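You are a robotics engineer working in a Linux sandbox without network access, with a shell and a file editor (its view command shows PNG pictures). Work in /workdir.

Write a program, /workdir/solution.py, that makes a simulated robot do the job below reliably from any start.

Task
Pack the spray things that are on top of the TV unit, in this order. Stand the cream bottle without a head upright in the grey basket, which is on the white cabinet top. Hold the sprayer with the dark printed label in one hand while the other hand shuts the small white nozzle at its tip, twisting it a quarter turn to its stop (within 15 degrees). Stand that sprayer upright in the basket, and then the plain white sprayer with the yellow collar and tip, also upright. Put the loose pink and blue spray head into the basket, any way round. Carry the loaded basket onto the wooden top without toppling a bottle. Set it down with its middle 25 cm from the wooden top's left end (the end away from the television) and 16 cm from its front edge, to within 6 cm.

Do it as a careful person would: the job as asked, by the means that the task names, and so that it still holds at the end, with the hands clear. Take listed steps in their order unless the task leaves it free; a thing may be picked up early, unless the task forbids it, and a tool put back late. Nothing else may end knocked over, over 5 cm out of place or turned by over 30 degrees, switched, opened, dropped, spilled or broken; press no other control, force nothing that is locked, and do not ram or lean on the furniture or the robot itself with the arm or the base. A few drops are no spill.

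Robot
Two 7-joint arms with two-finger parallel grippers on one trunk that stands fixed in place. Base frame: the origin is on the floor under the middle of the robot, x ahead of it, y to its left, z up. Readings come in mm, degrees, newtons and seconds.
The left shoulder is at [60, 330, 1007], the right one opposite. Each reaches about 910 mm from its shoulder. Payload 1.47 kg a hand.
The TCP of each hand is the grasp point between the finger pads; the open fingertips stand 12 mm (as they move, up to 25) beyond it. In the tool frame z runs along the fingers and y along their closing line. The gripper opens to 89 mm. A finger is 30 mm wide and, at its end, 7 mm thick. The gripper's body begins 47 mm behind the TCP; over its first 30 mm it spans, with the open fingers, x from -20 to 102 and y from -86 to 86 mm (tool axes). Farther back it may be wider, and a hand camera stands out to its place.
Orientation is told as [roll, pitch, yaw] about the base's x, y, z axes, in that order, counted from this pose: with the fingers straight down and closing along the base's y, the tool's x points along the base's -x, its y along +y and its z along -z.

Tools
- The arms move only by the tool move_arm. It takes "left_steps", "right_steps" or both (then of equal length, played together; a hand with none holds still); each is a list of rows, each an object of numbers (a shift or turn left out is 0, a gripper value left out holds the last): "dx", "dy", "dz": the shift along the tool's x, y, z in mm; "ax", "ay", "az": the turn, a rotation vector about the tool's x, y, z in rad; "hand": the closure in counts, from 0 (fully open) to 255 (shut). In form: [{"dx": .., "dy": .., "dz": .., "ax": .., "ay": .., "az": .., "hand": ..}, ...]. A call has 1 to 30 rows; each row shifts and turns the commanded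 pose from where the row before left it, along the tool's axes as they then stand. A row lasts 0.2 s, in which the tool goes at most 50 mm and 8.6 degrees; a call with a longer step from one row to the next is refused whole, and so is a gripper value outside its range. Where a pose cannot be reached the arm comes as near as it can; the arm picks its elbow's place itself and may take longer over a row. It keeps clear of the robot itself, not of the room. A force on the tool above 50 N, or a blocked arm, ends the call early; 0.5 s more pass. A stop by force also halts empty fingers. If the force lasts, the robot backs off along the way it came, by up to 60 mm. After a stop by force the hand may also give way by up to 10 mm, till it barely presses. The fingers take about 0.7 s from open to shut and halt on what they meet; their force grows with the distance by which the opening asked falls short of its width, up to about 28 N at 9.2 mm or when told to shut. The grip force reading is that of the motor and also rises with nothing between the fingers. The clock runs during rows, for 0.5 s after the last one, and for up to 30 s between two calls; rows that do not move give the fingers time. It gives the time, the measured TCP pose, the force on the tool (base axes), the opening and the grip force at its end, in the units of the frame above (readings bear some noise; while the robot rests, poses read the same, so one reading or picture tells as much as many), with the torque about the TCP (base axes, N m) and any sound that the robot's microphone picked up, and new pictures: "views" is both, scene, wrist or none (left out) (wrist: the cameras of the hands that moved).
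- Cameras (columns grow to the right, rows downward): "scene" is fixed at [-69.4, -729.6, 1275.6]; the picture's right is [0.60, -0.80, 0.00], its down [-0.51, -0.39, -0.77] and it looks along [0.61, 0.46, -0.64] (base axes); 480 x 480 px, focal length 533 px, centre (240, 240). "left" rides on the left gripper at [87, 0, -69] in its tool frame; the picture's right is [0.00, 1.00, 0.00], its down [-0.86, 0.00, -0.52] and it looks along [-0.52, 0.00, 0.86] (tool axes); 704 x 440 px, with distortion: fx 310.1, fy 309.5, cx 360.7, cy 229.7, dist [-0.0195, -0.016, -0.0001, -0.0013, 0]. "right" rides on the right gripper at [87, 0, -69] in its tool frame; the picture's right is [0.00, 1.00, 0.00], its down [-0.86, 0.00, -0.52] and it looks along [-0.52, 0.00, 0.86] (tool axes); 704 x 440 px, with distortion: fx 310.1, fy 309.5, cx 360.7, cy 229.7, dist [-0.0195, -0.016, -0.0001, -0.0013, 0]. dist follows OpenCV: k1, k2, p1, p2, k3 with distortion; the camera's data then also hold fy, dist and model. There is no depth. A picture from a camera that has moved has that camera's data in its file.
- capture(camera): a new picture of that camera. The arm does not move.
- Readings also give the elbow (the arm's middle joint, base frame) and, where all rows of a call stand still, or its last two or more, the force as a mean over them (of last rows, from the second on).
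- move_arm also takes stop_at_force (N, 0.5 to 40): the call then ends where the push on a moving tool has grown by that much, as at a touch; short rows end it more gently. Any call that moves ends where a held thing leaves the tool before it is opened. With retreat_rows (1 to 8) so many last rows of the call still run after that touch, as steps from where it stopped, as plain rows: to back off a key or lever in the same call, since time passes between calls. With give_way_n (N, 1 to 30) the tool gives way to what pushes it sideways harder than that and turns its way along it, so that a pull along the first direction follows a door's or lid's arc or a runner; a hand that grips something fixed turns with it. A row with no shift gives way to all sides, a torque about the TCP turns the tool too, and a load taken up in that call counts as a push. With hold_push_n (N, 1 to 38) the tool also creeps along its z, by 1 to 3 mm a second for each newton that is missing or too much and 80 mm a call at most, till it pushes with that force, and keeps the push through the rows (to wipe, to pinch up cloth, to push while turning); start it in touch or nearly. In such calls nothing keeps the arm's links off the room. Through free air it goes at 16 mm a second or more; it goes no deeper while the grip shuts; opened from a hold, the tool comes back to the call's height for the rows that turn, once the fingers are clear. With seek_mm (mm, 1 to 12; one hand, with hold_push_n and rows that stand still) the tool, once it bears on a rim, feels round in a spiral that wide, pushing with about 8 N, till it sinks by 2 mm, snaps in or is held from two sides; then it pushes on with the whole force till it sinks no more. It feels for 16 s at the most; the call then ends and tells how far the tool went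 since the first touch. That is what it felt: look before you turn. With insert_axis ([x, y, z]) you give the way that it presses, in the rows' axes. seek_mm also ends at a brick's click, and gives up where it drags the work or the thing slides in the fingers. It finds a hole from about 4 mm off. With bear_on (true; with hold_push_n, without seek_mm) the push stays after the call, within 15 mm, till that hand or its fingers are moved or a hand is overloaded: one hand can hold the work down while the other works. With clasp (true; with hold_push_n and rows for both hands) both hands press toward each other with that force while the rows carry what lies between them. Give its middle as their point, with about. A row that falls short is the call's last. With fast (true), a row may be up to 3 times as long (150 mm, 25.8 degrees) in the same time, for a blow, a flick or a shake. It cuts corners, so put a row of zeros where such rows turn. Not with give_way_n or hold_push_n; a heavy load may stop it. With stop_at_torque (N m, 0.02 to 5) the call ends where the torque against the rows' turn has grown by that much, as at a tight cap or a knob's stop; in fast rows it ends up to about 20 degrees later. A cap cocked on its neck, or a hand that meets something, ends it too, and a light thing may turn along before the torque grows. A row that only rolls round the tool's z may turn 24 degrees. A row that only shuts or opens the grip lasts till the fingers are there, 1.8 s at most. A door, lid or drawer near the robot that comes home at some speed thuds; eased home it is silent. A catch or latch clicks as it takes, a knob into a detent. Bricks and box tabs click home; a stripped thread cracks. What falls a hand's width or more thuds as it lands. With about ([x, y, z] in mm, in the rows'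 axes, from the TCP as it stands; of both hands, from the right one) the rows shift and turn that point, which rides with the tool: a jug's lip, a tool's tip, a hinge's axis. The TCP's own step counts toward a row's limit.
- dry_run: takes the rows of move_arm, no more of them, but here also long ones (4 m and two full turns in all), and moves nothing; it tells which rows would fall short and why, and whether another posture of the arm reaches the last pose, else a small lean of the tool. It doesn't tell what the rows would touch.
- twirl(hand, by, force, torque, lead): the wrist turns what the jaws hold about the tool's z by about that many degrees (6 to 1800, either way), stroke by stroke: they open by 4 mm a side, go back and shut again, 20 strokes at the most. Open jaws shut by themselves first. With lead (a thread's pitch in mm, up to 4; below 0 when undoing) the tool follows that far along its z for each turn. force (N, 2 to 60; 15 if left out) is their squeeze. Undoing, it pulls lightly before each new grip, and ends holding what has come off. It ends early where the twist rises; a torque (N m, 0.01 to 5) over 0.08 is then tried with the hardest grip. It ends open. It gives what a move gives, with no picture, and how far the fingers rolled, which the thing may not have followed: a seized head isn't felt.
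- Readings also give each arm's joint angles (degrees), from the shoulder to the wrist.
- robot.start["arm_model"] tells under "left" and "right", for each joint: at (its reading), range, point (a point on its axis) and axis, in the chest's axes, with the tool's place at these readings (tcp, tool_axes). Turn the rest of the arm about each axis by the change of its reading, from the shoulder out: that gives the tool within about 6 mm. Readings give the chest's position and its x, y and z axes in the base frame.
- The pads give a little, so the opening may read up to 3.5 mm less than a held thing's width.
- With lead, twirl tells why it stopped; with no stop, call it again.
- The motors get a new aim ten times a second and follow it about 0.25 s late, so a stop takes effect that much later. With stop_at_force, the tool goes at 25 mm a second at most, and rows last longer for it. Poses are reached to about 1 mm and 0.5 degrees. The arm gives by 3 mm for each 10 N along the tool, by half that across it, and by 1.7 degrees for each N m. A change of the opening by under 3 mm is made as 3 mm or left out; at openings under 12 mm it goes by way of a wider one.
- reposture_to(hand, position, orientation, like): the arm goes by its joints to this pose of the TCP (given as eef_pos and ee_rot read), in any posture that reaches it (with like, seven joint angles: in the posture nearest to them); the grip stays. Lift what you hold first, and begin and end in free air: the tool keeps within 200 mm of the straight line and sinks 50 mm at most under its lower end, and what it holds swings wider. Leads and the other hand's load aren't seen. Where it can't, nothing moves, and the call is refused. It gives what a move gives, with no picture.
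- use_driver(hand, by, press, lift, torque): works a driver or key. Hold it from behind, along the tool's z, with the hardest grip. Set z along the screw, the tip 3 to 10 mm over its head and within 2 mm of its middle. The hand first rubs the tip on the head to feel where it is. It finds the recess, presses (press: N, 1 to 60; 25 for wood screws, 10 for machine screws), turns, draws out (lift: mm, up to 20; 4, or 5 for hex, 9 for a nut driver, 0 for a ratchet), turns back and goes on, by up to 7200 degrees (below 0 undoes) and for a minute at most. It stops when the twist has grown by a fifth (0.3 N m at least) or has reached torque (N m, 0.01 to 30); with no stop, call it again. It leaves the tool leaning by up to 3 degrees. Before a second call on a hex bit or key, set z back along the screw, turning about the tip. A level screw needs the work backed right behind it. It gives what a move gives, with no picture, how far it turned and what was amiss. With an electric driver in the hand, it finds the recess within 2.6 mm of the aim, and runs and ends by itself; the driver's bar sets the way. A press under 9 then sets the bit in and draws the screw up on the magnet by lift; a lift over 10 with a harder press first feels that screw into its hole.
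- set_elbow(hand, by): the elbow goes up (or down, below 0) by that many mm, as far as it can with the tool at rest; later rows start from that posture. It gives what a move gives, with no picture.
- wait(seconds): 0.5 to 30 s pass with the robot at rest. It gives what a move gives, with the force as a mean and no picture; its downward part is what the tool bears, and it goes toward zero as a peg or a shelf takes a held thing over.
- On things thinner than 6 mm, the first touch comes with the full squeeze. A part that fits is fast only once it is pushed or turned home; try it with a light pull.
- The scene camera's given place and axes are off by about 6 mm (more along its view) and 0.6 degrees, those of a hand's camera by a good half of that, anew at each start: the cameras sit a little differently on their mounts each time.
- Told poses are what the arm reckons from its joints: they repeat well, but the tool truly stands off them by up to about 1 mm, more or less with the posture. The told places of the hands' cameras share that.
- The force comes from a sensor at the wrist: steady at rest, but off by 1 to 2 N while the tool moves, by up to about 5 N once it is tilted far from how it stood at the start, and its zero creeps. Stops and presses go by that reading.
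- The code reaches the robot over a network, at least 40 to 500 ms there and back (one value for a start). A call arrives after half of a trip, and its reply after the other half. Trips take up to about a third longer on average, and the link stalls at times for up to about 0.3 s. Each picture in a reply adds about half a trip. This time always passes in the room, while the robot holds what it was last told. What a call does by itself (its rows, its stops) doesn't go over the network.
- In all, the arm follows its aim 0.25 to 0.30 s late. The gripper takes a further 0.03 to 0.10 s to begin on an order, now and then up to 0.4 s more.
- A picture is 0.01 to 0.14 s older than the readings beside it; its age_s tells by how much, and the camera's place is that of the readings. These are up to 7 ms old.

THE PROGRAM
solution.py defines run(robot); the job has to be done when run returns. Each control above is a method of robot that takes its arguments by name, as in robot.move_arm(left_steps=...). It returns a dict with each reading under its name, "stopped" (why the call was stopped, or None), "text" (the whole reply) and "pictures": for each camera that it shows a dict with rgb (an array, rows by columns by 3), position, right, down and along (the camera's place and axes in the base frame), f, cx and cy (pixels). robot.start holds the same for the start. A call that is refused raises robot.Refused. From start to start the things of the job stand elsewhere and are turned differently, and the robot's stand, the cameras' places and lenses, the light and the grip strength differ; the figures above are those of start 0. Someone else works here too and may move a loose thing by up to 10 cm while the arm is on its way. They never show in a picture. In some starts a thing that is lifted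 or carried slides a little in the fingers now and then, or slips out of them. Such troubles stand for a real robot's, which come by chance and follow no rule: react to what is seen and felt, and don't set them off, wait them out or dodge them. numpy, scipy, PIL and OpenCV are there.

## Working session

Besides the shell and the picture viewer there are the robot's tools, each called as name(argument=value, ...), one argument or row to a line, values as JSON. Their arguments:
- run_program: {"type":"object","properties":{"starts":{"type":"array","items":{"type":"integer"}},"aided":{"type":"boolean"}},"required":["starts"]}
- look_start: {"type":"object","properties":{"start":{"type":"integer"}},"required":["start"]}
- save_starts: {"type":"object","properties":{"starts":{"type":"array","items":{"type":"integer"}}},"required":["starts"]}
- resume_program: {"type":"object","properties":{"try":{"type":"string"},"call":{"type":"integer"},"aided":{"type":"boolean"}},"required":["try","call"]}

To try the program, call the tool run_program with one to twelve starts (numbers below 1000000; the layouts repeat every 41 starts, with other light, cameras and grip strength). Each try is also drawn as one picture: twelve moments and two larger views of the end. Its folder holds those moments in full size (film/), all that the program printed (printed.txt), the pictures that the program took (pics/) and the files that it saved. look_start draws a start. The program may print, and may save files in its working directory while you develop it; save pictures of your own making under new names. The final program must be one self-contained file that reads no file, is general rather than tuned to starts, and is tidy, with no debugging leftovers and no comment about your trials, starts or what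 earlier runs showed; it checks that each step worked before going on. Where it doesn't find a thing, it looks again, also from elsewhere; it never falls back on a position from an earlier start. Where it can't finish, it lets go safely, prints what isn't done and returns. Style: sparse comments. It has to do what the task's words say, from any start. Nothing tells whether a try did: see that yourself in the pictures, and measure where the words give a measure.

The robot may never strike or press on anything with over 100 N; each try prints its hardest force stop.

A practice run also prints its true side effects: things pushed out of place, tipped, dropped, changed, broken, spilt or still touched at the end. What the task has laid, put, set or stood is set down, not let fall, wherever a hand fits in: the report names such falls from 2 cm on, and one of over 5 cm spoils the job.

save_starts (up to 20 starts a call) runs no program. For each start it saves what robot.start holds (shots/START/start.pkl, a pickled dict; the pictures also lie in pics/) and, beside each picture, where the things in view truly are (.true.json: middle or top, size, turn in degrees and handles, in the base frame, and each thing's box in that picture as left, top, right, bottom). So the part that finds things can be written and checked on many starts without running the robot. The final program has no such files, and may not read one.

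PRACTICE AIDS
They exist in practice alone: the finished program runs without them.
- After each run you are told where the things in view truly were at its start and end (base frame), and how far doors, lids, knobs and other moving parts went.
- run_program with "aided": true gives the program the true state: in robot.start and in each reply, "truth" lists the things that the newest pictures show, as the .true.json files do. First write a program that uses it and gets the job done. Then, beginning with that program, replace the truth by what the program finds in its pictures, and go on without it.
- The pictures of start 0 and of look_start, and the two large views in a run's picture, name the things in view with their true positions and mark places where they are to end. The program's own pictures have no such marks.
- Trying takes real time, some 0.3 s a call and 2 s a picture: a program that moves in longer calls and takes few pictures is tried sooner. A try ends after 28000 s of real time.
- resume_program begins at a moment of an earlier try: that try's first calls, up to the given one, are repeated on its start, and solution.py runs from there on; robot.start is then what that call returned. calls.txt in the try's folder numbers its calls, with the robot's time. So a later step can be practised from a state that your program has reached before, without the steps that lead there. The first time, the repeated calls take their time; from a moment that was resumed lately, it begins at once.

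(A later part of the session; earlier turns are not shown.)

View /workdir/runs/037_start1059/film.png

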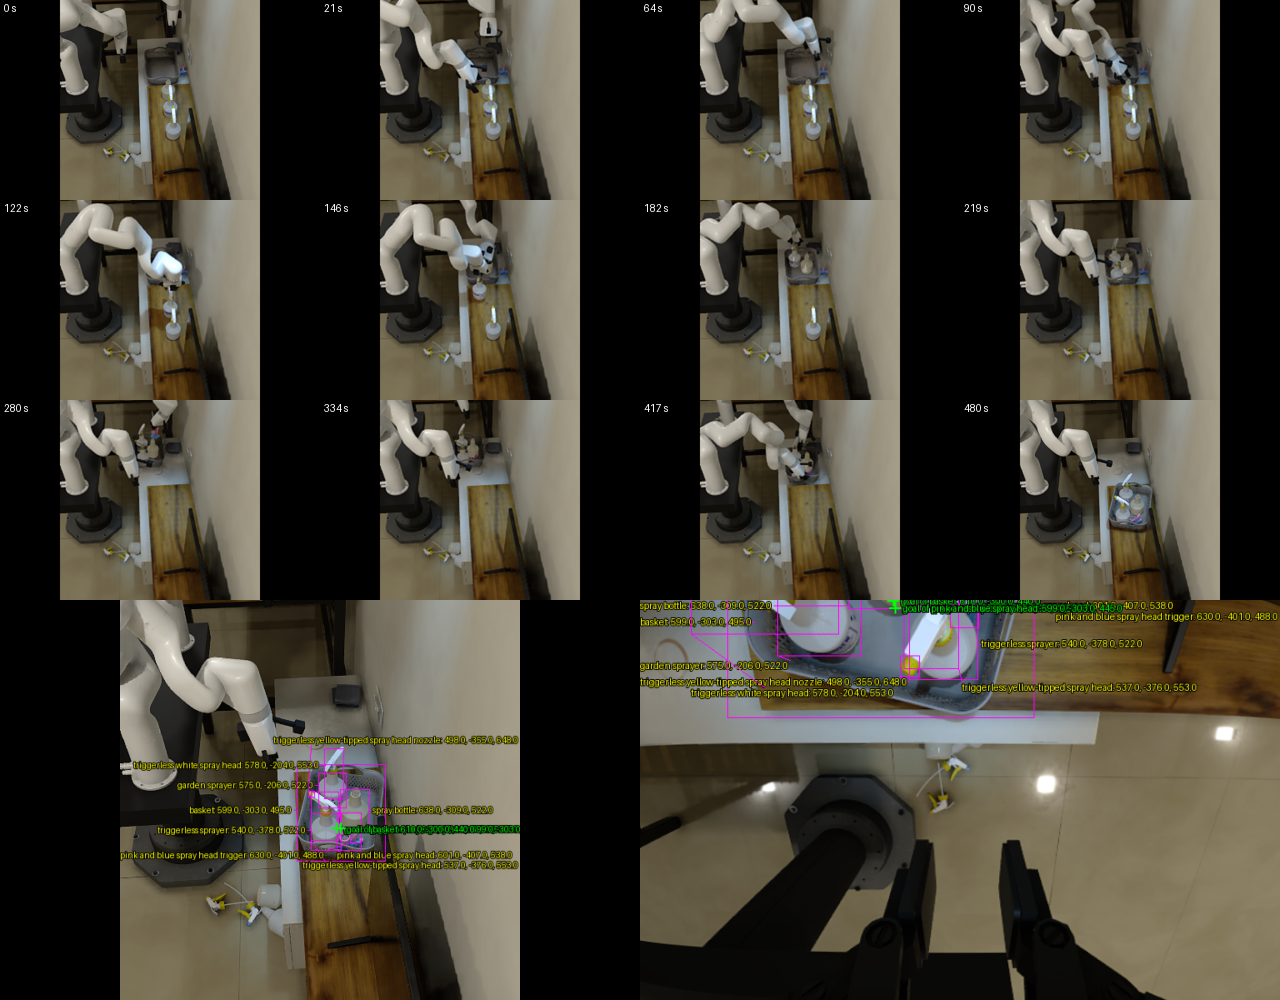

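run_program(
  starts=[1099,1032,1035,1049,1057],
)

```text
start 1099: the program ran to its end; ended at 458 s after 222 calls; force stops 0; side effects: none; picture: runs/038_start1099/film.png
truly, at the start (base frame, mm): spray bottle middle [505.0, -257.0, 519.0], turned 5.0 degrees; grey basket top [433.0, 249.0, 423.0], turned 91.0 degrees; garden sprayer middle [535.0, -370.0, 519.0], turned -90.0 degrees; triggerless white spray head nozzle middle [535.0, -322.0, 645.0], turned to 90.0 degrees (shut 0.0, open 90.0); triggerless sprayer middle [535.0, -540.0, 519.0], turned -90.0 degrees; pink and blue spray head middle [577.0, 85.0, 442.0], turned 12.0 degrees; basket middle [433.0, 249.0, 473.0], turned 91.0 degrees; wooden tv unit top top [560.0, -390.0, 442.0], turned -90.0 degrees; triggerless white spray head middle [535.0, -366.0, 550.0], turned -90.0 degrees; ceiling light switch middle [703.0, 32.0, 625.0], turned to 6.0 degrees (shut -6.0, open 6.0); wall lights switch middle [703.0, 1.0, 625.0], turned to 6.0 degrees (shut -6.0, open 6.0); tv light switch middle [703.0, -30.0, 625.0], turned to 6.0 degrees (shut -6.0, open 6.0); triggerless yellow-tipped spray head middle [535.0, -536.0, 550.0], turned -90.0 degrees
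truly, at the end (base frame, mm): spray bottle middle [483.0, -285.0, 522.0], turned 82.0 degrees; grey basket top [547.0, -359.0, 445.0], turned 106.0 degrees; garden sprayer middle [585.0, -348.0, 522.0], turned -104.0 degrees; triggerless white spray head nozzle middle [597.0, -301.0, 648.0], turned to 0.0 degrees (shut 0.0, open 90.0); triggerless sprayer middle [529.0, -452.0, 522.0], turned 17.0 degrees; pink and blue spray head middle [639.0, -430.0, 538.0], turned -13.0 degrees; basket middle [547.0, -359.0, 495.0], turned 106.0 degrees; wooden tv unit top top [560.0, -390.0, 442.0], turned -90.0 degrees; triggerless yellow-tipped spray head nozzle middle [482.0, -465.0, 648.0], turned to 90.0 degrees (shut 0.0, open 90.0); triggerless yellow-tipped spray head middle [525.0, -453.0, 553.0], turned 17.0 degrees; triggerless white spray head middle [586.0, -345.0, 553.0], turned -104.0 degrees; basket middle [370.0, 800.0, 813.0], turned -4.0 degrees; bottle brush middle [635.0, 730.0, 792.0], turned -90.0 degrees; pink and blue spray head trigger middle [611.0, -424.0, 488.0], turned to -0.0 degrees (shut 0.0, open 20.0); pink and blue spray head nozzle middle [589.0, -419.0, 461.0], turned to 90.0 degrees (shut 0.0, open 90.0)
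truly, parts that move: triggerless white spray head nozzle turns from 0 (shut) to 90 (open) degrees: 90 at the start, -0 to 90 on the way, 0 at the end; ceiling light switch turns from -6 (shut) to 6 (open) degrees: 6 at the start, 6 to 6 on the way, 6 at the end; wall lights switch turns from -6 (shut) to 6 (open) degrees: 6 at the start, 6 to 6 on the way, 6 at the end; tv light switch turns from -6 (shut) to 6 (open) degrees: 6 at the start, 6 to 6 on the way, 6 at the end; pink and blue spray head trigger turns from 0 (shut) to 20 (open) degrees: -0 at the start, -0 to -0 on the way, -0 at the end; pink and blue spray head nozzle turns from 0 (shut) to 90 (open) degrees: 90 at the start, 90 to 90 on the way, 90 at the end; triggerless yellow-tipped spray head nozzle turns from 0 (shut) to 90 (open) degrees: 90 at the start, 90 to 90 on the way, 90 at the end; left white drawer slides from 0 (shut) to 260 (open) mm: 0 at the start, 0 to 0 on the way, 0 at the end
Setback: the way to the pink and blue spray head is not clear.
Setback: the way to the pink and blue spray head is not clear.
Setback: the pink and blue spray head is not where it was.
Setback: the pink and blue spray head is not where it was.
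All done.

start 1032: the program ran to its end; ended at 363 s after 187 calls; force stops 0; side effects: none; picture: runs/038_start1032/film.png
truly, at the start (base frame, mm): spray bottle middle [453.0, -200.0, 519.0], turned -176.0 degrees; grey basket top [567.0, 54.0, 423.0], turned -95.0 degrees; garden sprayer middle [544.0, -370.0, 519.0], turned -90.0 degrees; triggerless white spray head nozzle middle [544.0, -322.0, 645.0], turned to 90.0 degrees (shut 0.0, open 90.0); triggerless sprayer middle [544.0, -540.0, 519.0], turned -90.0 degrees; pink and blue spray head middle [699.0, -199.0, 516.0], turned 41.0 degrees; basket middle [567.0, 54.0, 473.0], turned -95.0 degrees; wooden tv unit top top [560.0, -390.0, 442.0], turned -90.0 degrees; triggerless yellow-tipped spray head nozzle middle [544.0, -492.0, 645.0], turned to 90.0 degrees (shut 0.0, open 90.0); triggerless yellow-tipped spray head middle [544.0, -536.0, 550.0], turned -90.0 degrees; triggerless white spray head middle [544.0, -366.0, 550.0], turned -90.0 degrees; wall lights switch middle [703.0, 1.0, 625.0], turned to 6.0 degrees (shut -6.0, open 6.0); ceiling light switch middle [703.0, 32.0, 625.0], turned to 6.0 degrees (shut -6.0, open 6.0); tv light switch middle [703.0, -30.0, 625.0], turned to 6.0 degrees (shut -6.0, open 6.0)
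truly, at the end (base frame, mm): spray bottle middle [590.0, -338.0, 522.0], turned -116.0 degrees; grey basket top [548.0, -355.0, 445.0], turned -75.0 degrees; garden sprayer middle [488.0, -285.0, 522.0], turned -99.0 degrees; triggerless white spray head nozzle middle [495.0, -237.0, 648.0], turned to 0.0 degrees (shut 0.0, open 90.0); triggerless sprayer middle [531.0, -443.0, 522.0], turned 10.0 degrees; pink and blue spray head middle [606.0, -437.0, 538.0], turned -148.0 degrees; basket middle [548.0, -355.0, 495.0], turned -75.0 degrees; wooden tv unit top top [560.0, -390.0, 442.0], turned -90.0 degrees; triggerless yellow-tipped spray head nozzle middle [483.0, -451.0, 648.0], turned to 90.0 degrees (shut 0.0, open 90.0); triggerless yellow-tipped spray head middle [527.0, -444.0, 553.0], turned 10.0 degrees; triggerless white spray head middle [489.0, -282.0, 553.0], turned -99.0 degrees; pink and blue spray head trigger middle [631.0, -421.0, 488.0], turned to -0.0 degrees (shut 0.0, open 20.0)
truly, parts that move: triggerless white spray head nozzle turns from 0 (shut) to 90 (open) degrees: 90 at the start, -0 to 90 on the way, 0 at the end; triggerless yellow-tipped spray head nozzle turns from 0 (shut) to 90 (open) degrees: 90 at the start, 90 to 90 on the way, 90 at the end; wall lights switch turns from -6 (shut) to 6 (open) degrees: 6 at the start, 6 to 6 on the way, 6 at the end; ceiling light switch turns from -6 (shut) to 6 (open) degrees: 6 at the start, 6 to 6 on the way, 6 at the end; tv light switch turns from -6 (shut) to 6 (open) degrees: 6 at the start, 6 to 6 on the way, 6 at the end; pink and blue spray head trigger turns from 0 (shut) to 20 (open) degrees: -0 at the start, -0 to -0 on the way, -0 at the end; pink and blue spray head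 nozzle turns from 0 (shut) to 90 (open) degrees: 90 at the start, 90 to 90 on the way, 90 at the end; right white drawer slides from 0 (shut) to 260 (open) mm: 0 at the start, 0 to 0 on the way, 0 at the end
Setback: the basket was in the way of the pink and blue spray head.
All done.

start 1035: the program ran to its end; ended at 379 s after 181 calls; force stops 0; side effects: none; picture: runs/038_start1035/film.png
truly, at the start (base frame, mm): spray bottle middle [600.0, -134.0, 519.0], turned -90.0 degrees; grey basket top [543.0, 122.0, 423.0], turned 89.0 degrees; garden sprayer middle [600.0, -284.0, 519.0], turned -90.0 degrees; triggerless white spray head nozzle middle [600.0, -236.0, 645.0], turned to 90.0 degrees (shut 0.0, open 90.0); triggerless sprayer middle [600.0, -454.0, 519.0], turned -90.0 degrees; pink and blue spray head middle [730.0, 208.0, 451.0], turned -90.0 degrees; basket middle [543.0, 122.0, 473.0], turned 89.0 degrees; wooden tv unit top top [660.0, -340.0, 442.0], turned -90.0 degrees; ceiling light switch middle [803.0, 82.0, 625.0], turned to 6.0 degrees (shut -6.0, open 6.0); wall lights switch middle [803.0, 51.0, 625.0], turned to 6.0 degrees (shut -6.0, open 6.0); tv light switch middle [803.0, 20.0, 625.0], turned to 6.0 degrees (shut -6.0, open 6.0); triggerless white spray head middle [600.0, -280.0, 550.0], turned -90.0 degrees; pink and blue spray head nozzle middle [729.0, 130.0, 502.0], turned to 90.0 degrees (shut 0.0, open 90.0); triggerless yellow-tipped spray head nozzle middle [600.0, -406.0, 645.0], turned to 90.0 degrees (shut 0.0, open 90.0); pink and blue spray head trigger middle [729.0, 158.0, 480.0], turned to -0.0 degrees (shut 0.0, open 20.0); triggerless yellow-tipped spray head middle [600.0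, -450.0, 550.0], turned -90.0 degrees
truly, at the end (base frame, mm): spray bottle middle [691.0, -314.0, 522.0], turned -74.0 degrees; grey basket top [652.0, -305.0, 445.0], turned 76.0 degrees; garden sprayer middle [634.0, -209.0, 522.0], turned -132.0 degrees; triggerless white spray head nozzle middle [666.0, -173.0, 648.0], turned to 0.0 degrees (shut 0.0, open 90.0); triggerless sprayer middle [588.0, -376.0, 522.0], turned -27.0 degrees; pink and blue spray head middle [636.0, -349.0, 476.0], turned -53.0 degrees; basket middle [652.0, -305.0, 495.0], turned 76.0 degrees; wooden tv unit top top [660.0, -340.0, 442.0], turned -90.0 degrees; triggerless yellow-tipped spray head nozzle middle [545.0, -354.0, 648.0], turned to 90.0 degrees (shut 0.0, open 90.0); triggerless yellow-tipped spray head middle [585.0, -375.0, 553.0], turned -27.0 degrees; triggerless white spray head middle [636.0, -206.0, 553.0], turned -132.0 degrees; pink and blue spray head nozzle middle [683.0, -411.0, 527.0], turned to 90.0 degrees (shut 0.0, open 90.0); pink and blue spray head trigger middle [666.0, -389.0, 505.0], turned to -0.0 degrees (shut 0.0, open 20.0)
truly, parts that move: triggerless white spray head nozzle turns from 0 (shut) to 90 (open) degrees: 90 at the start, -0 to 90 on the way, 0 at the end; ceiling light switch turns from -6 (shut) to 6 (open) degrees: 6 at the start, 6 to 6 on the way, 6 at the end; wall lights switch turns from -6 (shut) to 6 (open) degrees: 6 at the start, 6 to 6 on the way, 6 at the end; tv light switch turns from -6 (shut) to 6 (open) degrees: 6 at the start, 6 to 6 on the way, 6 at the end; pink and blue spray head nozzle turns from 0 (shut) to 90 (open) degrees: 90 at the start, 90 to 90 on the way, 90 at the end; triggerless yellow-tipped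 spray head nozzle turns from 0 (shut) to 90 (open) degrees: 90 at the start, 90 to 90 on the way, 90 at the end; pink and blue spray head trigger turns from 0 (shut) to 20 (open) degrees: -0 at the start, -0 to -0 on the way, -0 at the end; right white drawer slides from 0 (shut) to 260 (open) mm: 0 at the start, 0 to 0 on the way, 0 at the end
Setback: the way to the basket is not clear.
All done.

start 1049: the program ran to its end; ended at 318 s after 165 calls; force stops 0; side effects: none; picture: runs/038_start1049/film.png
truly, at the start (base frame, mm): spray bottle middle [470.0, -166.0, 519.0], turned 178.0 degrees; grey basket top [545.0, 108.0, 423.0], turned -96.0 degrees; garden sprayer middle [455.0, -320.0, 519.0], turned -90.0 degrees; triggerless white spray head nozzle middle [455.0, -271.0, 645.0], turned to 90.0 degrees (shut 0.0, open 90.0); triggerless sprayer middle [455.0, -490.0, 519.0], turned -90.0 degrees; pink and blue spray head middle [550.0, -166.0, 464.0], turned -164.0 degrees; basket middle [545.0, 108.0, 473.0], turned -96.0 degrees; wooden tv unit top top [560.0, -340.0, 442.0], turned -90.0 degrees; triggerless yellow-tipped spray head nozzle middle [455.0, -441.0, 645.0], turned to 90.0 degrees (shut 0.0, open 90.0); triggerless white spray head middle [455.0, -316.0, 550.0], turned -90.0 degrees; wall lights switch middle [703.0, 52.0, 625.0], turned to 6.0 degrees (shut -6.0, open 6.0); tv light switch middle [703.0, 21.0, 625.0], turned to 6.0 degrees (shut -6.0, open 6.0); ceiling light switch middle [703.0, 83.0, 625.0], turned to 6.0 degrees (shut -6.0, open 6.0); triggerless yellow-tipped spray head middle [455.0, -486.0, 550.0], turned -90.0 degrees
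truly, at the end (base frame, mm): spray bottle middle [517.0, -222.0, 522.0], turned -125.0 degrees; grey basket top [561.0, -309.0, 445.0], turned -90.0 degrees; garden sprayer middle [599.0, -309.0, 522.0], turned -127.0 degrees; triggerless white spray head nozzle middle [628.0, -270.0, 648.0], turned to 0.0 degrees (shut 0.0, open 90.0); triggerless sprayer middle [521.0, -395.0, 522.0], turned -7.0 degrees; pink and blue spray head middle [488.0, -318.0, 538.0], turned -142.0 degrees; basket middle [561.0, -309.0, 495.0], turned -90.0 degrees; wooden tv unit top top [560.0, -340.0, 442.0], turned -90.0 degrees; triggerless yellow-tipped spray head nozzle middle [472.0, -389.0, 648.0], turned to 90.0 degrees (shut 0.0, open 90.0); triggerless yellow-tipped spray head middle [517.0, -395.0, 553.0], turned -7.0 degrees; triggerless white spray head middle [601.0, -306.0, 553.0], turned -127.0 degrees; pink and blue spray head trigger middle [511.0, -300.0, 488.0], turned to -0.0 degrees (shut 0.0, open 20.0); pink and blue spray head nozzle middle [529.0, -286.0, 461.0], turned to 90.0 degrees (shut 0.0, open 90.0)
truly, parts that move: triggerless white spray head nozzle turns from 0 (shut) to 90 (open) degrees: 90 at the start, -0 to 90 on the way, 0 at the end; triggerless yellow-tipped spray head nozzle turns from 0 (shut) to 90 (open) degrees: 90 at the start, 90 to 90 on the way, 90 at the end; wall lights switch turns from -6 (shut) to 6 (open) degrees: 6 at the start, 6 to 6 on the way, 6 at the end; tv light switch turns from -6 (shut) to 6 (open) degrees: 6 at the start, 6 to 6 on the way, 6 at the end; ceiling light switch turns from -6 (shut) to 6 (open) degrees: 6 at the start, 6 to 6 on the way, 6 at the end; pink and blue spray head trigger turns from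 0 (shut) to 20 (open) degrees: -0 at the start, -0 to -0 on the way, -0 at the end; pink and blue spray head nozzle turns from 0 (shut) to 90 (open) degrees: 90 at the start, 90 to 90 on the way, 90 at the end; right white drawer slides from 0 (shut) to 260 (open) mm: 0 at the start, 0 to 0 on the way, 0 at the end
All done.

start 1057: the simulator could not run this start; take another
```

save_starts(
  starts=[1057,1058],
)

```text
start 1057: the simulator could not run this start; take another
start 1058: the simulator could not run this start; take another
```

```bash
cd /workdir; ls -d runs/038*
```

```text
runs/038_start1032
runs/038_start1035
runs/038_start1049
runs/038_start1099
```

View /workdir/runs/038_start1035/film.png

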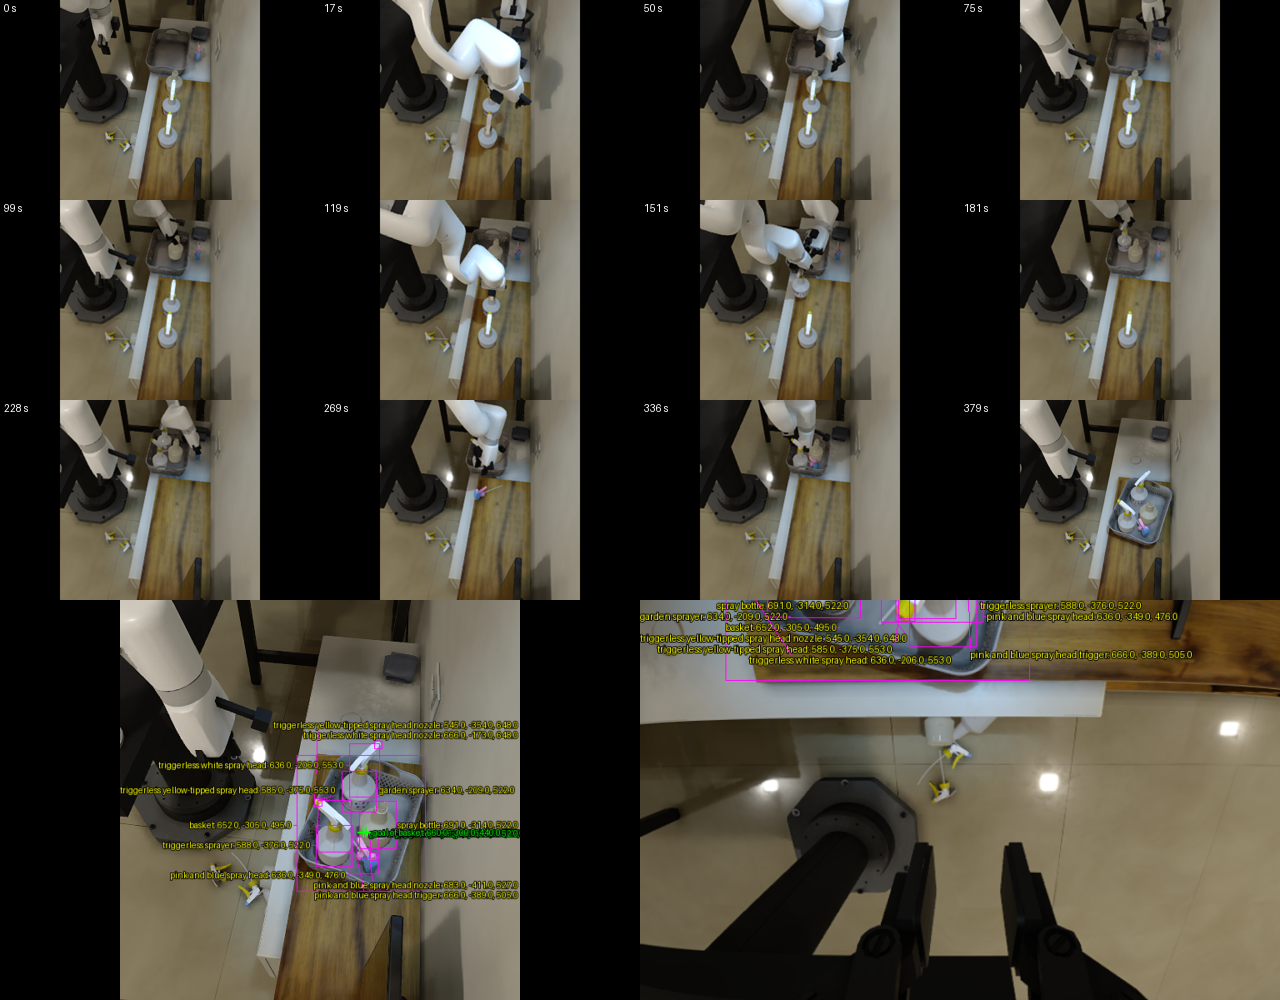

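run_program(
  starts=[2082,2054,2058,2061,2065,2068],
)

```text
start 2082: the program ran to its end; ended at 452 s after 212 calls; force stops 0; side effects: none; picture: runs/040_start2082/film.png
truly, at the start (base frame, mm): spray bottle middle [600.0, -274.0, 519.0], turned -90.0 degrees; grey basket top [550.0, 115.0, 423.0], turned 97.0 degrees; garden sprayer middle [600.0, -424.0, 519.0], turned -90.0 degrees; triggerless white spray head nozzle middle [600.0, -376.0, 645.0], turned to 90.0 degrees (shut 0.0, open 90.0); triggerless sprayer middle [600.0, -594.0, 519.0], turned -90.0 degrees; pink and blue spray head middle [755.0, 71.0, 451.0], turned -101.0 degrees; basket middle [550.0, 115.0, 473.0], turned 97.0 degrees; wooden tv unit top top [660.0, -340.0, 442.0], turned -90.0 degrees; ceiling light switch middle [803.0, 82.0, 625.0], turned to 6.0 degrees (shut -6.0, open 6.0); wall lights switch middle [803.0, 51.0, 625.0], turned to 6.0 degrees (shut -6.0, open 6.0); tv light switch middle [803.0, 20.0, 625.0], turned to 6.0 degrees (shut -6.0, open 6.0); triggerless white spray head middle [600.0, -420.0, 550.0], turned -90.0 degrees; pink and blue spray head nozzle middle [740.0, -5.0, 502.0], turned to 90.0 degrees (shut 0.0, open 90.0); pink and blue spray head trigger middle [745.0, 22.0, 480.0], turned to -0.0 degrees (shut 0.0, open 20.0); triggerless yellow-tipped spray head nozzle middle [600.0, -546.0, 645.0], turned to 90.0 degrees (shut 0.0, open 90.0)
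truly, at the end (base frame, mm): spray bottle middle [637.0, -344.0, 522.0], turned -131.0 degrees; grey basket top [638.0, -306.0, 445.0], turned 1.0 degrees; garden sprayer middle [723.0, -261.0, 522.0], turned 144.0 degrees; triggerless white spray head nozzle middle [762.0, -290.0, 648.0], turned to 0.0 degrees (shut 0.0, open 90.0); triggerless sprayer middle [554.0, -267.0, 522.0], turned -111.0 degrees; pink and blue spray head middle [586.0, -313.0, 476.0], turned -138.0 degrees; basket middle [638.0, -306.0, 495.0], turned 1.0 degrees; wooden tv unit top top [660.0, -340.0, 442.0], turned -90.0 degrees; triggerless yellow-tipped spray head middle [555.0, -263.0, 553.0], turned -111.0 degrees; triggerless yellow-tipped spray head nozzle middle [571.0, -222.0, 648.0], turned to 90.0 degrees (shut 0.0, open 90.0); pink and blue spray head nozzle middle [528.0, -365.0, 527.0], turned to 90.0 degrees (shut 0.0, open 90.0); pink and blue spray head trigger middle [549.0, -346.0, 505.0], turned to -0.0 degrees (shut 0.0, open 20.0); triggerless white spray head middle [726.0, -263.0, 553.0], turned 144.0 degrees
truly, parts that move: triggerless white spray head nozzle turns from 0 (shut) to 90 (open) degrees: 90 at the start, -0 to 90 on the way, 0 at the end; ceiling light switch turns from -6 (shut) to 6 (open) degrees: 6 at the start, 6 to 6 on the way, 6 at the end; wall lights switch turns from -6 (shut) to 6 (open) degrees: 6 at the start, 6 to 6 on the way, 6 at the end; tv light switch turns from -6 (shut) to 6 (open) degrees: 6 at the start, 6 to 6 on the way, 6 at the end; pink and blue spray head nozzle turns from 0 (shut) to 90 (open) degrees: 90 at the start, 90 to 90 on the way, 90 at the end; pink and blue spray head trigger turns from 0 (shut) to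 20 (open) degrees: -0 at the start, -0 to -0 on the way, -0 at the end; triggerless yellow-tipped spray head nozzle turns from 0 (shut) to 90 (open) degrees: 90 at the start, 90 to 90 on the way, 90 at the end; right white drawer slides from 0 (shut) to 260 (open) mm: 0 at the start, 0 to 0 on the way, 0 at the end
Setback: the way to the basket is not clear.
All done.

start 2054: the program ran to its end; ended at 423 s after 168 calls; force stops 0; side effects: none; picture: runs/040_start2054/film.png
truly, at the start (base frame, mm): spray bottle middle [471.0, -172.0, 519.0], turned 93.0 degrees; grey basket top [485.0, 117.0, 423.0], turned 90.0 degrees; garden sprayer middle [448.0, -320.0, 519.0], turned -90.0 degrees; triggerless white spray head nozzle middle [448.0, -271.0, 645.0], turned to 90.0 degrees (shut 0.0, open 90.0); triggerless sprayer middle [448.0, -490.0, 519.0], turned -90.0 degrees; pink and blue spray head middle [669.0, -100.0, 485.0], turned -3.0 degrees; basket middle [485.0, 117.0, 473.0], turned 90.0 degrees; wooden tv unit top top [560.0, -340.0, 442.0], turned -90.0 degrees; triggerless white spray head middle [448.0, -316.0, 550.0], turned -90.0 degrees; triggerless yellow-tipped spray head nozzle middle [448.0, -441.0, 645.0], turned to 90.0 degrees (shut 0.0, open 90.0); tv light switch middle [703.0, 20.0, 625.0], turned to 6.0 degrees (shut -6.0, open 6.0); wall lights switch middle [703.0, 51.0, 625.0], turned to 6.0 degrees (shut -6.0, open 6.0); ceiling light switch middle [703.0, 82.0, 625.0], turned to 6.0 degrees (shut -6.0, open 6.0); triggerless yellow-tipped spray head middle [448.0, -486.0, 550.0], turned -90.0 degrees; pink and blue spray head trigger middle [650.0, -56.0, 452.0], turned to -0.0 degrees (shut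 0.0, open 20.0)
truly, at the end (base frame, mm): spray bottle middle [521.0, -220.0, 522.0], turned 177.0 degrees; grey basket top [563.0, -309.0, 445.0], turned 90.0 degrees; garden sprayer middle [602.0, -306.0, 522.0], turned -120.0 degrees; triggerless white spray head nozzle middle [626.0, -263.0, 648.0], turned to 0.0 degrees (shut 0.0, open 90.0); triggerless sprayer middle [524.0, -395.0, 522.0], turned -14.0 degrees; pink and blue spray head middle [600.0, -405.0, 538.0], turned 180.0 degrees; basket middle [563.0, -309.0, 495.0], turned 90.0 degrees; wooden tv unit top top [560.0, -340.0, 442.0], turned -90.0 degrees; triggerless yellow-tipped spray head nozzle middle [477.0, -383.0, 648.0], turned to 90.0 degrees (shut 0.0, open 90.0); triggerless yellow-tipped spray head middle [520.0, -394.0, 553.0], turned -14.0 degrees; triggerless white spray head middle [604.0, -302.0, 553.0], turned -120.0 degrees; pink and blue spray head trigger middle [629.0, -405.0, 488.0], turned to -0.0 degrees (shut 0.0, open 20.0)
truly, parts that move: triggerless white spray head nozzle turns from 0 (shut) to 90 (open) degrees: 90 at the start, -0 to 90 on the way, 0 at the end; triggerless yellow-tipped spray head nozzle turns from 0 (shut) to 90 (open) degrees: 90 at the start, 90 to 90 on the way, 90 at the end; tv light switch turns from -6 (shut) to 6 (open) degrees: 6 at the start, 6 to 6 on the way, 6 at the end; wall lights switch turns from -6 (shut) to 6 (open) degrees: 6 at the start, 6 to 6 on the way, 6 at the end; ceiling light switch turns from -6 (shut) to 6 (open) degrees: 6 at the start, 6 to 6 on the way, 6 at the end; pink and blue spray head trigger turns from 0 (shut) to 20 (open) degrees: -0 at the start, -0 to -0 on the way, -0 at the end; pink and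 blue spray head nozzle turns from 0 (shut) to 90 (open) degrees: 90 at the start, 90 to 90 on the way, 90 at the end; left white drawer slides from 0 (shut) to 260 (open) mm: 0 at the start, 0 to 0 on the way, 0 at the end
Setback: the right arm was stopped: stopped (right hand): the arm was blocked; the commanded pose is now the measured one.
Setback: the right arm was stopped: stopped (right hand): the arm was blocked (hand on something outside); the commanded pose is now the measured one.
All done.

start 2058: the program ran to its end; ended at 342 s after 157 calls; force stops 0; side effects: none; picture: runs/040_start2058/film.png
truly, at the start (base frame, mm): spray bottle middle [543.0, -243.0, 519.0], turned 91.0 degrees; grey basket top [488.0, 63.0, 423.0], turned 8.0 degrees; garden sprayer middle [533.0, -370.0, 519.0], turned -90.0 degrees; triggerless white spray head nozzle middle [533.0, -321.0, 645.0], turned to 90.0 degrees (shut 0.0, open 90.0); triggerless sprayer middle [533.0, -540.0, 519.0], turned -90.0 degrees; pink and blue spray head middle [659.0, -42.0, 513.0], turned 42.0 degrees; basket middle [488.0, 63.0, 473.0], turned 8.0 degrees; wooden tv unit top top [560.0, -390.0, 442.0], turned -90.0 degrees; triggerless yellow-tipped spray head nozzle middle [533.0, -491.0, 645.0], turned to 90.0 degrees (shut 0.0, open 90.0); triggerless yellow-tipped spray head middle [533.0, -536.0, 550.0], turned -90.0 degrees; triggerless white spray head middle [533.0, -366.0, 550.0], turned -90.0 degrees; ceiling light switch middle [703.0, 33.0, 625.0], turned to 6.0 degrees (shut -6.0, open 6.0); wall lights switch middle [703.0, 2.0, 625.0], turned to 6.0 degrees (shut -6.0, open 6.0); tv light switch middle [703.0, -30.0, 625.0], turned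 to 6.0 degrees (shut -6.0, open 6.0)
truly, at the end (base frame, mm): spray bottle middle [615.0, -397.0, 522.0], turned 128.0 degrees; grey basket top [533.0, -357.0, 445.0], turned 0.0 degrees; garden sprayer middle [529.0, -315.0, 522.0], turned -128.0 degrees; triggerless white spray head nozzle middle [559.0, -276.0, 648.0], turned to 0.0 degrees (shut 0.0, open 90.0); triggerless sprayer middle [448.0, -397.0, 522.0], turned -22.0 degrees; pink and blue spray head middle [441.0, -317.0, 538.0], turned -35.0 degrees; basket middle [533.0, -357.0, 495.0], turned 0.0 degrees; wooden tv unit top top [560.0, -390.0, 442.0], turned -90.0 degrees; triggerless yellow-tipped spray head nozzle middle [404.0, -378.0, 648.0], turned to 90.0 degrees (shut 0.0, open 90.0); triggerless yellow-tipped spray head middle [445.0, -396.0, 553.0], turned -22.0 degrees; triggerless white spray head middle [532.0, -312.0, 553.0], turned -128.0 degrees; pink and blue spray head trigger middle [417.0, -301.0, 488.0], turned to -0.0 degrees (shut 0.0, open 20.0); pink and blue spray head nozzle middle [399.0, -288.0, 461.0], turned to 90.0 degrees (shut 0.0, open 90.0)
truly, parts that move: triggerless white spray head nozzle turns from 0 (shut) to 90 (open) degrees: 90 at the start, -0 to 90 on the way, 0 at the end; triggerless yellow-tipped spray head nozzle turns from 0 (shut) to 90 (open) degrees: 90 at the start, 90 to 90 on the way, 90 at the end; ceiling light switch turns from -6 (shut) to 6 (open) degrees: 6 at the start, 6 to 6 on the way, 6 at the end; wall lights switch turns from -6 (shut) to 6 (open) degrees: 6 at the start, 6 to 6 on the way, 6 at the end; tv light switch turns from -6 (shut) to 6 (open) degrees: 6 at the start, 6 to 6 on the way, 6 at the end; pink and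 blue spray head trigger turns from 0 (shut) to 20 (open) degrees: -0 at the start, -0 to -0 on the way, -0 at the end; pink and blue spray head nozzle turns from 0 (shut) to 90 (open) degrees: 90 at the start, 90 to 90 on the way, 90 at the end; left white drawer slides from 0 (shut) to 260 (open) mm: 0 at the start, 0 to 0 on the way, 0 at the end
All done.

start 2061: the program ran to its end; ended at 385 s after 180 calls; force stops 0; side effects: none; picture: runs/040_start2061/film.png
truly, at the start (base frame, mm): spray bottle middle [593.0, -263.0, 519.0], turned 88.0 degrees; grey basket top [606.0, 125.0, 423.0], turned -6.0 degrees; garden sprayer middle [600.0, -419.0, 519.0], turned -90.0 degrees; triggerless white spray head nozzle middle [600.0, -370.0, 645.0], turned to 90.0 degrees (shut 0.0, open 90.0); triggerless sprayer middle [600.0, -589.0, 519.0], turned -90.0 degrees; pink and blue spray head middle [765.0, -6.0, 511.0], turned 37.0 degrees; basket middle [606.0, 125.0, 473.0], turned -6.0 degrees; wooden tv unit top top [660.0, -340.0, 442.0], turned -90.0 degrees; triggerless yellow-tipped spray head nozzle middle [600.0, -540.0, 645.0], turned to 90.0 degrees (shut 0.0, open 90.0); triggerless white spray head middle [600.0, -415.0, 550.0], turned -90.0 degrees; triggerless yellow-tipped spray head middle [600.0, -585.0, 550.0], turned -90.0 degrees; tv light switch middle [803.0, 21.0, 625.0], turned to 6.0 degrees (shut -6.0, open 6.0); wall lights switch middle [803.0, 52.0, 625.0], turned to 6.0 degrees (shut -6.0, open 6.0); ceiling light switch middle [803.0, 83.0, 625.0], turned to 6.0 degrees (shut -6.0, open 6.0)
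truly, at the end (base frame, mm): spray bottle middle [636.0, -257.0, 522.0], turned -131.0 degrees; grey basket top [633.0, -302.0, 445.0], turned 0.0 degrees; garden sprayer middle [716.0, -347.0, 522.0], turned -126.0 degrees; triggerless white spray head nozzle middle [744.0, -308.0, 648.0], turned to 0.0 degrees (shut 0.0, open 90.0); triggerless sprayer middle [551.0, -345.0, 522.0], turned -9.0 degrees; pink and blue spray head middle [551.0, -235.0, 538.0], turned 64.0 degrees; basket middle [633.0, -302.0, 495.0], turned 0.0 degrees; wooden tv unit top top [660.0, -340.0, 442.0], turned -90.0 degrees; triggerless yellow-tipped spray head nozzle middle [503.0, -337.0, 648.0], turned to 90.0 degrees (shut 0.0, open 90.0); triggerless yellow-tipped spray head middle [547.0, -344.0, 553.0], turned -9.0 degrees; triggerless white spray head middle [718.0, -344.0, 553.0], turned -126.0 degrees; pink and blue spray head trigger middle [538.0, -261.0, 488.0], turned to -0.0 degrees (shut 0.0, open 20.0); pink and blue spray head nozzle middle [528.0, -281.0, 461.0], turned to 90.0 degrees (shut 0.0, open 90.0)
truly, parts that move: triggerless white spray head nozzle turns from 0 (shut) to 90 (open) degrees: 90 at the start, -0 to 90 on the way, 0 at the end; triggerless yellow-tipped spray head nozzle turns from 0 (shut) to 90 (open) degrees: 90 at the start, 90 to 90 on the way, 90 at the end; tv light switch turns from -6 (shut) to 6 (open) degrees: 6 at the start, 6 to 6 on the way, 6 at the end; wall lights switch turns from -6 (shut) to 6 (open) degrees: 6 at the start, 6 to 6 on the way, 6 at the end; ceiling light switch turns from -6 (shut) to 6 (open) degrees: 6 at the start, 6 to 6 on the way, 6 at the end; pink and blue spray head trigger turns from 0 (shut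) to 20 (open) degrees: -0 at the start, -0 to -0 on the way, -0 at the end; pink and blue spray head nozzle turns from 0 (shut) to 90 (open) degrees: 90 at the start, 90 to 90 on the way, 90 at the end; right white drawer slides from 0 (shut) to 260 (open) mm: 0 at the start, 0 to 0 on the way, 0 at the end
Setback: the place for the pink and blue spray head has changed.
All done.

start 2065: the program ran to its end; ended at 334 s after 158 calls; force stops 0; side effects: none; picture: runs/040_start2065/film.png
truly, at the start (base frame, mm): spray bottle middle [500.0, -184.0, 519.0], turned 95.0 degrees; grey basket top [593.0, 62.0, 423.0], turned 3.0 degrees; garden sprayer middle [550.0, -374.0, 519.0], turned -90.0 degrees; triggerless white spray head nozzle middle [550.0, -325.0, 645.0], turned to 90.0 degrees (shut 0.0, open 90.0); triggerless sprayer middle [550.0, -544.0, 519.0], turned -90.0 degrees; pink and blue spray head middle [681.0, -91.0, 535.0], turned 96.0 degrees; basket middle [593.0, 62.0, 473.0], turned 3.0 degrees; wooden tv unit top top [610.0, -340.0, 442.0], turned -90.0 degrees; triggerless yellow-tipped spray head nozzle middle [550.0, -495.0, 645.0], turned to 90.0 degrees (shut 0.0, open 90.0); triggerless white spray head middle [550.0, -370.0, 550.0], turned -90.0 degrees; triggerless yellow-tipped spray head middle [550.0, -540.0, 550.0], turned -90.0 degrees; tv light switch middle [753.0, 21.0, 625.0], turned to 6.0 degrees (shut -6.0, open 6.0); wall lights switch middle [753.0, 52.0, 625.0], turned to 6.0 degrees (shut -6.0, open 6.0); ceiling light switch middle [753.0, 83.0, 625.0], turned to 6.0 degrees (shut -6.0, open 6.0)
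truly, at the end (base frame, mm): spray bottle middle [674.0, -350.0, 522.0], turned 120.0 degrees; grey basket top [587.0, -308.0, 445.0], turned 0.0 degrees; garden sprayer middle [588.0, -268.0, 522.0], turned -122.0 degrees; triggerless white spray head nozzle middle [614.0, -227.0, 648.0], turned to 0.0 degrees (shut 0.0, open 90.0); triggerless sprayer middle [504.0, -352.0, 522.0], turned -18.0 degrees; pink and blue spray head middle [489.0, -244.0, 538.0], turned 116.0 degrees; basket middle [587.0, -308.0, 495.0], turned 0.0 degrees; wooden tv unit top top [610.0, -340.0, 442.0], turned -90.0 degrees; triggerless yellow-tipped spray head nozzle middle [457.0, -337.0, 648.0], turned to 90.0 degrees (shut 0.0, open 90.0); triggerless yellow-tipped spray head middle [500.0, -351.0, 553.0], turned -18.0 degrees; triggerless white spray head middle [590.0, -264.0, 553.0], turned -122.0 degrees; pink and blue spray head trigger middle [501.0, -271.0, 488.0], turned to -0.0 degrees (shut 0.0, open 20.0); pink and blue spray head nozzle middle [511.0, -291.0, 461.0], turned to 90.0 degrees (shut 0.0, open 90.0)
truly, parts that move: triggerless white spray head nozzle turns from 0 (shut) to 90 (open) degrees: 90 at the start, -0 to 90 on the way, 0 at the end; triggerless yellow-tipped spray head nozzle turns from 0 (shut) to 90 (open) degrees: 90 at the start, 90 to 90 on the way, 90 at the end; tv light switch turns from -6 (shut) to 6 (open) degrees: 6 at the start, 6 to 6 on the way, 6 at the end; wall lights switch turns from -6 (shut) to 6 (open) degrees: 6 at the start, 6 to 6 on the way, 6 at the end; ceiling light switch turns from -6 (shut) to 6 (open) degrees: 6 at the start, 6 to 6 on the way, 6 at the end; pink and blue spray head trigger turns from 0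 (shut) to 20 (open) degrees: -0 at the start, -0 to -0 on the way, -0 at the end; pink and blue spray head nozzle turns from 0 (shut) to 90 (open) degrees: 90 at the start, 90 to 90 on the way, 90 at the end
All done.

start 2068: the program ran to its end; ended at 450 s after 199 calls; force stops 0; side effects: none; picture: runs/040_start2068/film.png
truly, at the start (base frame, mm): spray bottle middle [589.0, -112.0, 519.0], turned -3.0 degrees; grey basket top [540.0, 113.0, 423.0], turned -174.0 degrees; garden sprayer middle [550.0, -279.0, 519.0], turned -90.0 degrees; triggerless white spray head nozzle middle [550.0, -231.0, 645.0], turned to 90.0 degrees (shut 0.0, open 90.0); triggerless sprayer middle [550.0, -449.0, 519.0], turned -90.0 degrees; pink and blue spray head middle [722.0, 21.0, 513.0], turned 47.0 degrees; basket middle [540.0, 113.0, 473.0], turned -174.0 degrees; wooden tv unit top top [610.0, -340.0, 442.0], turned -90.0 degrees; ceiling light switch middle [753.0, 82.0, 625.0], turned to 6.0 degrees (shut -6.0, open 6.0); wall lights switch middle [753.0, 51.0, 625.0], turned to 6.0 degrees (shut -6.0, open 6.0); tv light switch middle [753.0, 20.0, 625.0], turned to 6.0 degrees (shut -6.0, open 6.0); triggerless white spray head middle [550.0, -275.0, 550.0], turned -90.0 degrees; triggerless yellow-tipped spray head nozzle middle [550.0, -401.0, 645.0], turned to 90.0 degrees (shut 0.0, open 90.0); triggerless yellow-tipped spray head middle [550.0, -445.0, 550.0], turned -90.0 degrees
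truly, at the end (base frame, mm): spray bottle middle [663.0, -342.0, 522.0], turned 17.0 degrees; grey basket top [580.0, -305.0, 445.0], turned -180.0 degrees; garden sprayer middle [577.0, -266.0, 522.0], turned -123.0 degrees; triggerless white spray head nozzle middle [604.0, -225.0, 648.0], turned to 0.0 degrees (shut 0.0, open 90.0); triggerless sprayer middle [493.0, -348.0, 522.0], turned -21.0 degrees; pink and blue spray head middle [678.0, -270.0, 538.0], turned -81.0 degrees; basket middle [580.0, -305.0, 495.0], turned -180.0 degrees; wooden tv unit top top [610.0, -340.0, 442.0], turned -90.0 degrees; triggerless yellow-tipped spray head nozzle middle [448.0, -331.0, 648.0], turned to 90.0 degrees (shut 0.0, open 90.0); triggerless yellow-tipped spray head middle [490.0, -346.0, 553.0], turned -21.0 degrees; triggerless white spray head middle [579.0, -263.0, 553.0], turned -123.0 degrees; basket middle [420.0, 850.0, 813.0], turned -4.0 degrees
truly, parts that move: triggerless white spray head nozzle turns from 0 (shut) to 90 (open) degrees: 90 at the start, -0 to 90 on the way, 0 at the end; ceiling light switch turns from -6 (shut) to 6 (open) degrees: 6 at the start, 6 to 6 on the way, 6 at the end; wall lights switch turns from -6 (shut) to 6 (open) degrees: 6 at the start, 6 to 6 on the way, 6 at the end; tv light switch turns from -6 (shut) to 6 (open) degrees: 6 at the start, 6 to 6 on the way, 6 at the end; triggerless yellow-tipped spray head nozzle turns from 0 (shut) to 90 (open) degrees: 90 at the start, 90 to 90 on the way, 90 at the end; pink and blue spray head trigger turns from 0 (shut) to 20 (open) degrees: -0 at the start, -0 to -0 on the way, -0 at the end; pink and blue spray head nozzle turns from 0 (shut) to 90 (open) degrees: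 90 at the start, 90 to 90 on the way, 90 at the end; left white drawer slides from 0 (shut) to 260 (open) mm: 0 at the start, 0 to 0 on the way, 0 at the end
Setback: the basket was in the way of the pink and blue spray head.
All done.
```

```bash
cd /workdir; md5sum solution.py tmp/solution_036.py; cat runs/040_start2054/printed.txt; cut -c1-170 runs/040_start2054/calls.txt | head -175
```

```text
ce292cc3427ef4e9ceb2c23cf2021486  solution.py
ce292cc3427ef4e9ceb2c23cf2021486  tmp/solution_036.py
Setback: the right arm was stopped: stopped (right hand): the arm was blocked; the commanded pose is now the measured one.
Setback: the right arm was stopped: stopped (right hand): the arm was blocked (hand on something outside); the commanded pose is now the measured one.
All done.
1 7.1 s reposture_to
2 7.5 s capture
3 14.9 s reposture_to
4 17.0 s reposture_to
5 17.4 s capture
6 24.4 s reposture_to
7 24.8 s capture
8 48.8 s reposture_to
9 51.2 s reposture_to
10 51.6 s capture
11 54.4 s reposture_to
12 54.8 s capture
13 59.7 s reposture_to
14 60.0 s capture
15 62.5 s reposture_to
16 62.9 s capture
17 68.0 s reposture_to
18 68.3 s capture
19 71.0 s reposture_to
20 71.3 s capture
21 78.8 s reposture_to
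22 79.2 s capture
23 82.5 s reposture_to
24 82.8 s capture
25 100.0 s reposture_to
26 102.9 s reposture_to
27 104.2 s move_arm
28 108.1 s reposture_to
29 108.5 s capture
30 110.6 s move_arm
31 111.0 s capture
32 113.5 s move_arm
33 115.8 s move_arm
34 117.3 s move_arm
35 119.6 s move_arm
36 122.1 s reposture_to
37 122.5 s capture
38 124.6 s move_arm
39 129.9 s move_arm
40 133.1 s move_arm
41 134.6 s move_arm
42 137.5 s move_arm
43 137.8 s capture
44 141.6 s move_arm
45 147.3 s reposture_to
46 147.7 s capture
47 151.1 s move_arm
48 153.5 s move_arm
49 155.0 s move_arm
50 157.2 s move_arm
51 159.9 s reposture_to
52 161.4 s move_arm
53 165.7 s reposture_to
54 166.0 s capture
55 166.6 s capture
56 169.3 s move_arm
57 171.3 s move_arm
58 172.9 s move_arm
59 174.2 s wait
60 175.5 s move_arm
61 176.9 s wait
62 178.2 s move_arm
63 179.6 s wait
64 180.9 s move_arm
65 182.2 s wait
66 183.5 s move_arm
67 184.9 s wait
68 186.2 s move_arm
69 187.6 s wait
70 188.9 s move_arm
71 190.3 s wait
72 191.6 s move_arm
73 193.0 s wait
74 194.3 s move_arm
75 195.7 s wait
76 197.0 s move_arm
77 198.3 s wait
78 199.7 s move_arm
79 201.6 s move_arm
80 205.3 s reposture_to
81 208.4 s reposture_to
82 209.8 s reposture_to
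83 210.2 s capture
84 214.7 s reposture_to
85 215.0 s capture
86 217.8 s reposture_to
87 220.7 s move_arm
88 226.2 s move_arm
89 229.6 s move_arm
90 231.1 s move_arm
91 233.0 s move_arm
92 233.3 s capture
93 238.5 s reposture_to
94 238.9 s capture
95 241.3 s move_arm
96 243.9 s move_arm
97 245.4 s move_arm
98 247.5 s move_arm
99 250.6 s reposture_to
100 250.9 s capture
101 253.5 s move_arm
102 258.8 s move_arm
103 262.1 s move_arm
104 263.6 s move_arm
105 265.5 s move_arm
106 265.9 s capture
107 273.2 s move_arm
108 279.3 s reposture_to
109 279.6 s capture
110 282.8 s move_arm
111 283.1 s capture
112 285.9 s move_arm
113 288.4 s move_arm
114 289.9 s move_arm
115 293.0 s move_arm
116 295.7 s reposture_to
117 298.2 s reposture_to
118 301.6 s reposture_to
119 302.0 s capture
120 305.9 s reposture_to
121 306.3 s capture
122 308.9 s reposture_to
123 313.5 s move_arm
124 322.8 s move_arm
125 325.9 s move_arm
126 328.3 s move_arm
127 330.2 s move_arm
128 330.6 s capture
129 333.5 s reposture_to
130 333.9 s capture
131 336.2 s move_arm
132 336.6 s capture
133 339.0 s reposture_to
134 339.4 s capture
135 343.5 s reposture_to
136 343.9 s capture
137 352.2 s reposture_to
138 352.6 s capture
139 360.3 s reposture_to
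140 362.4 s reposture_to
141 362.8 s capture
142 366.6 s move_arm
143 366.9 s capture
144 369.3 s move_arm
145 371.7 s move_arm
146 373.2 s move_arm
147 374.6 s move_arm
148 376.9 s reposture_to
149 377.2 s capture
150 380.1 s move_arm
151 380.5 s capture
152 383.1 s move_arm
153 385.6 s move_arm
154 388.7 s move_arm
155 390.8 s move_arm
156 397.7 s move_arm
157 399.4 s move_arm
158 403.1 s move_arm
159 404.8 s move_arm
160 406.9 s move_arm
161 408.5 s move_arm
162 411.0 s move_arm
163 413.5 s move_arm
164 413.8 s capture
165 417.3 s reposture_to
166 419.0 s reposture_to
167 419.3 s capture
168 423.3 s reposture_to
```

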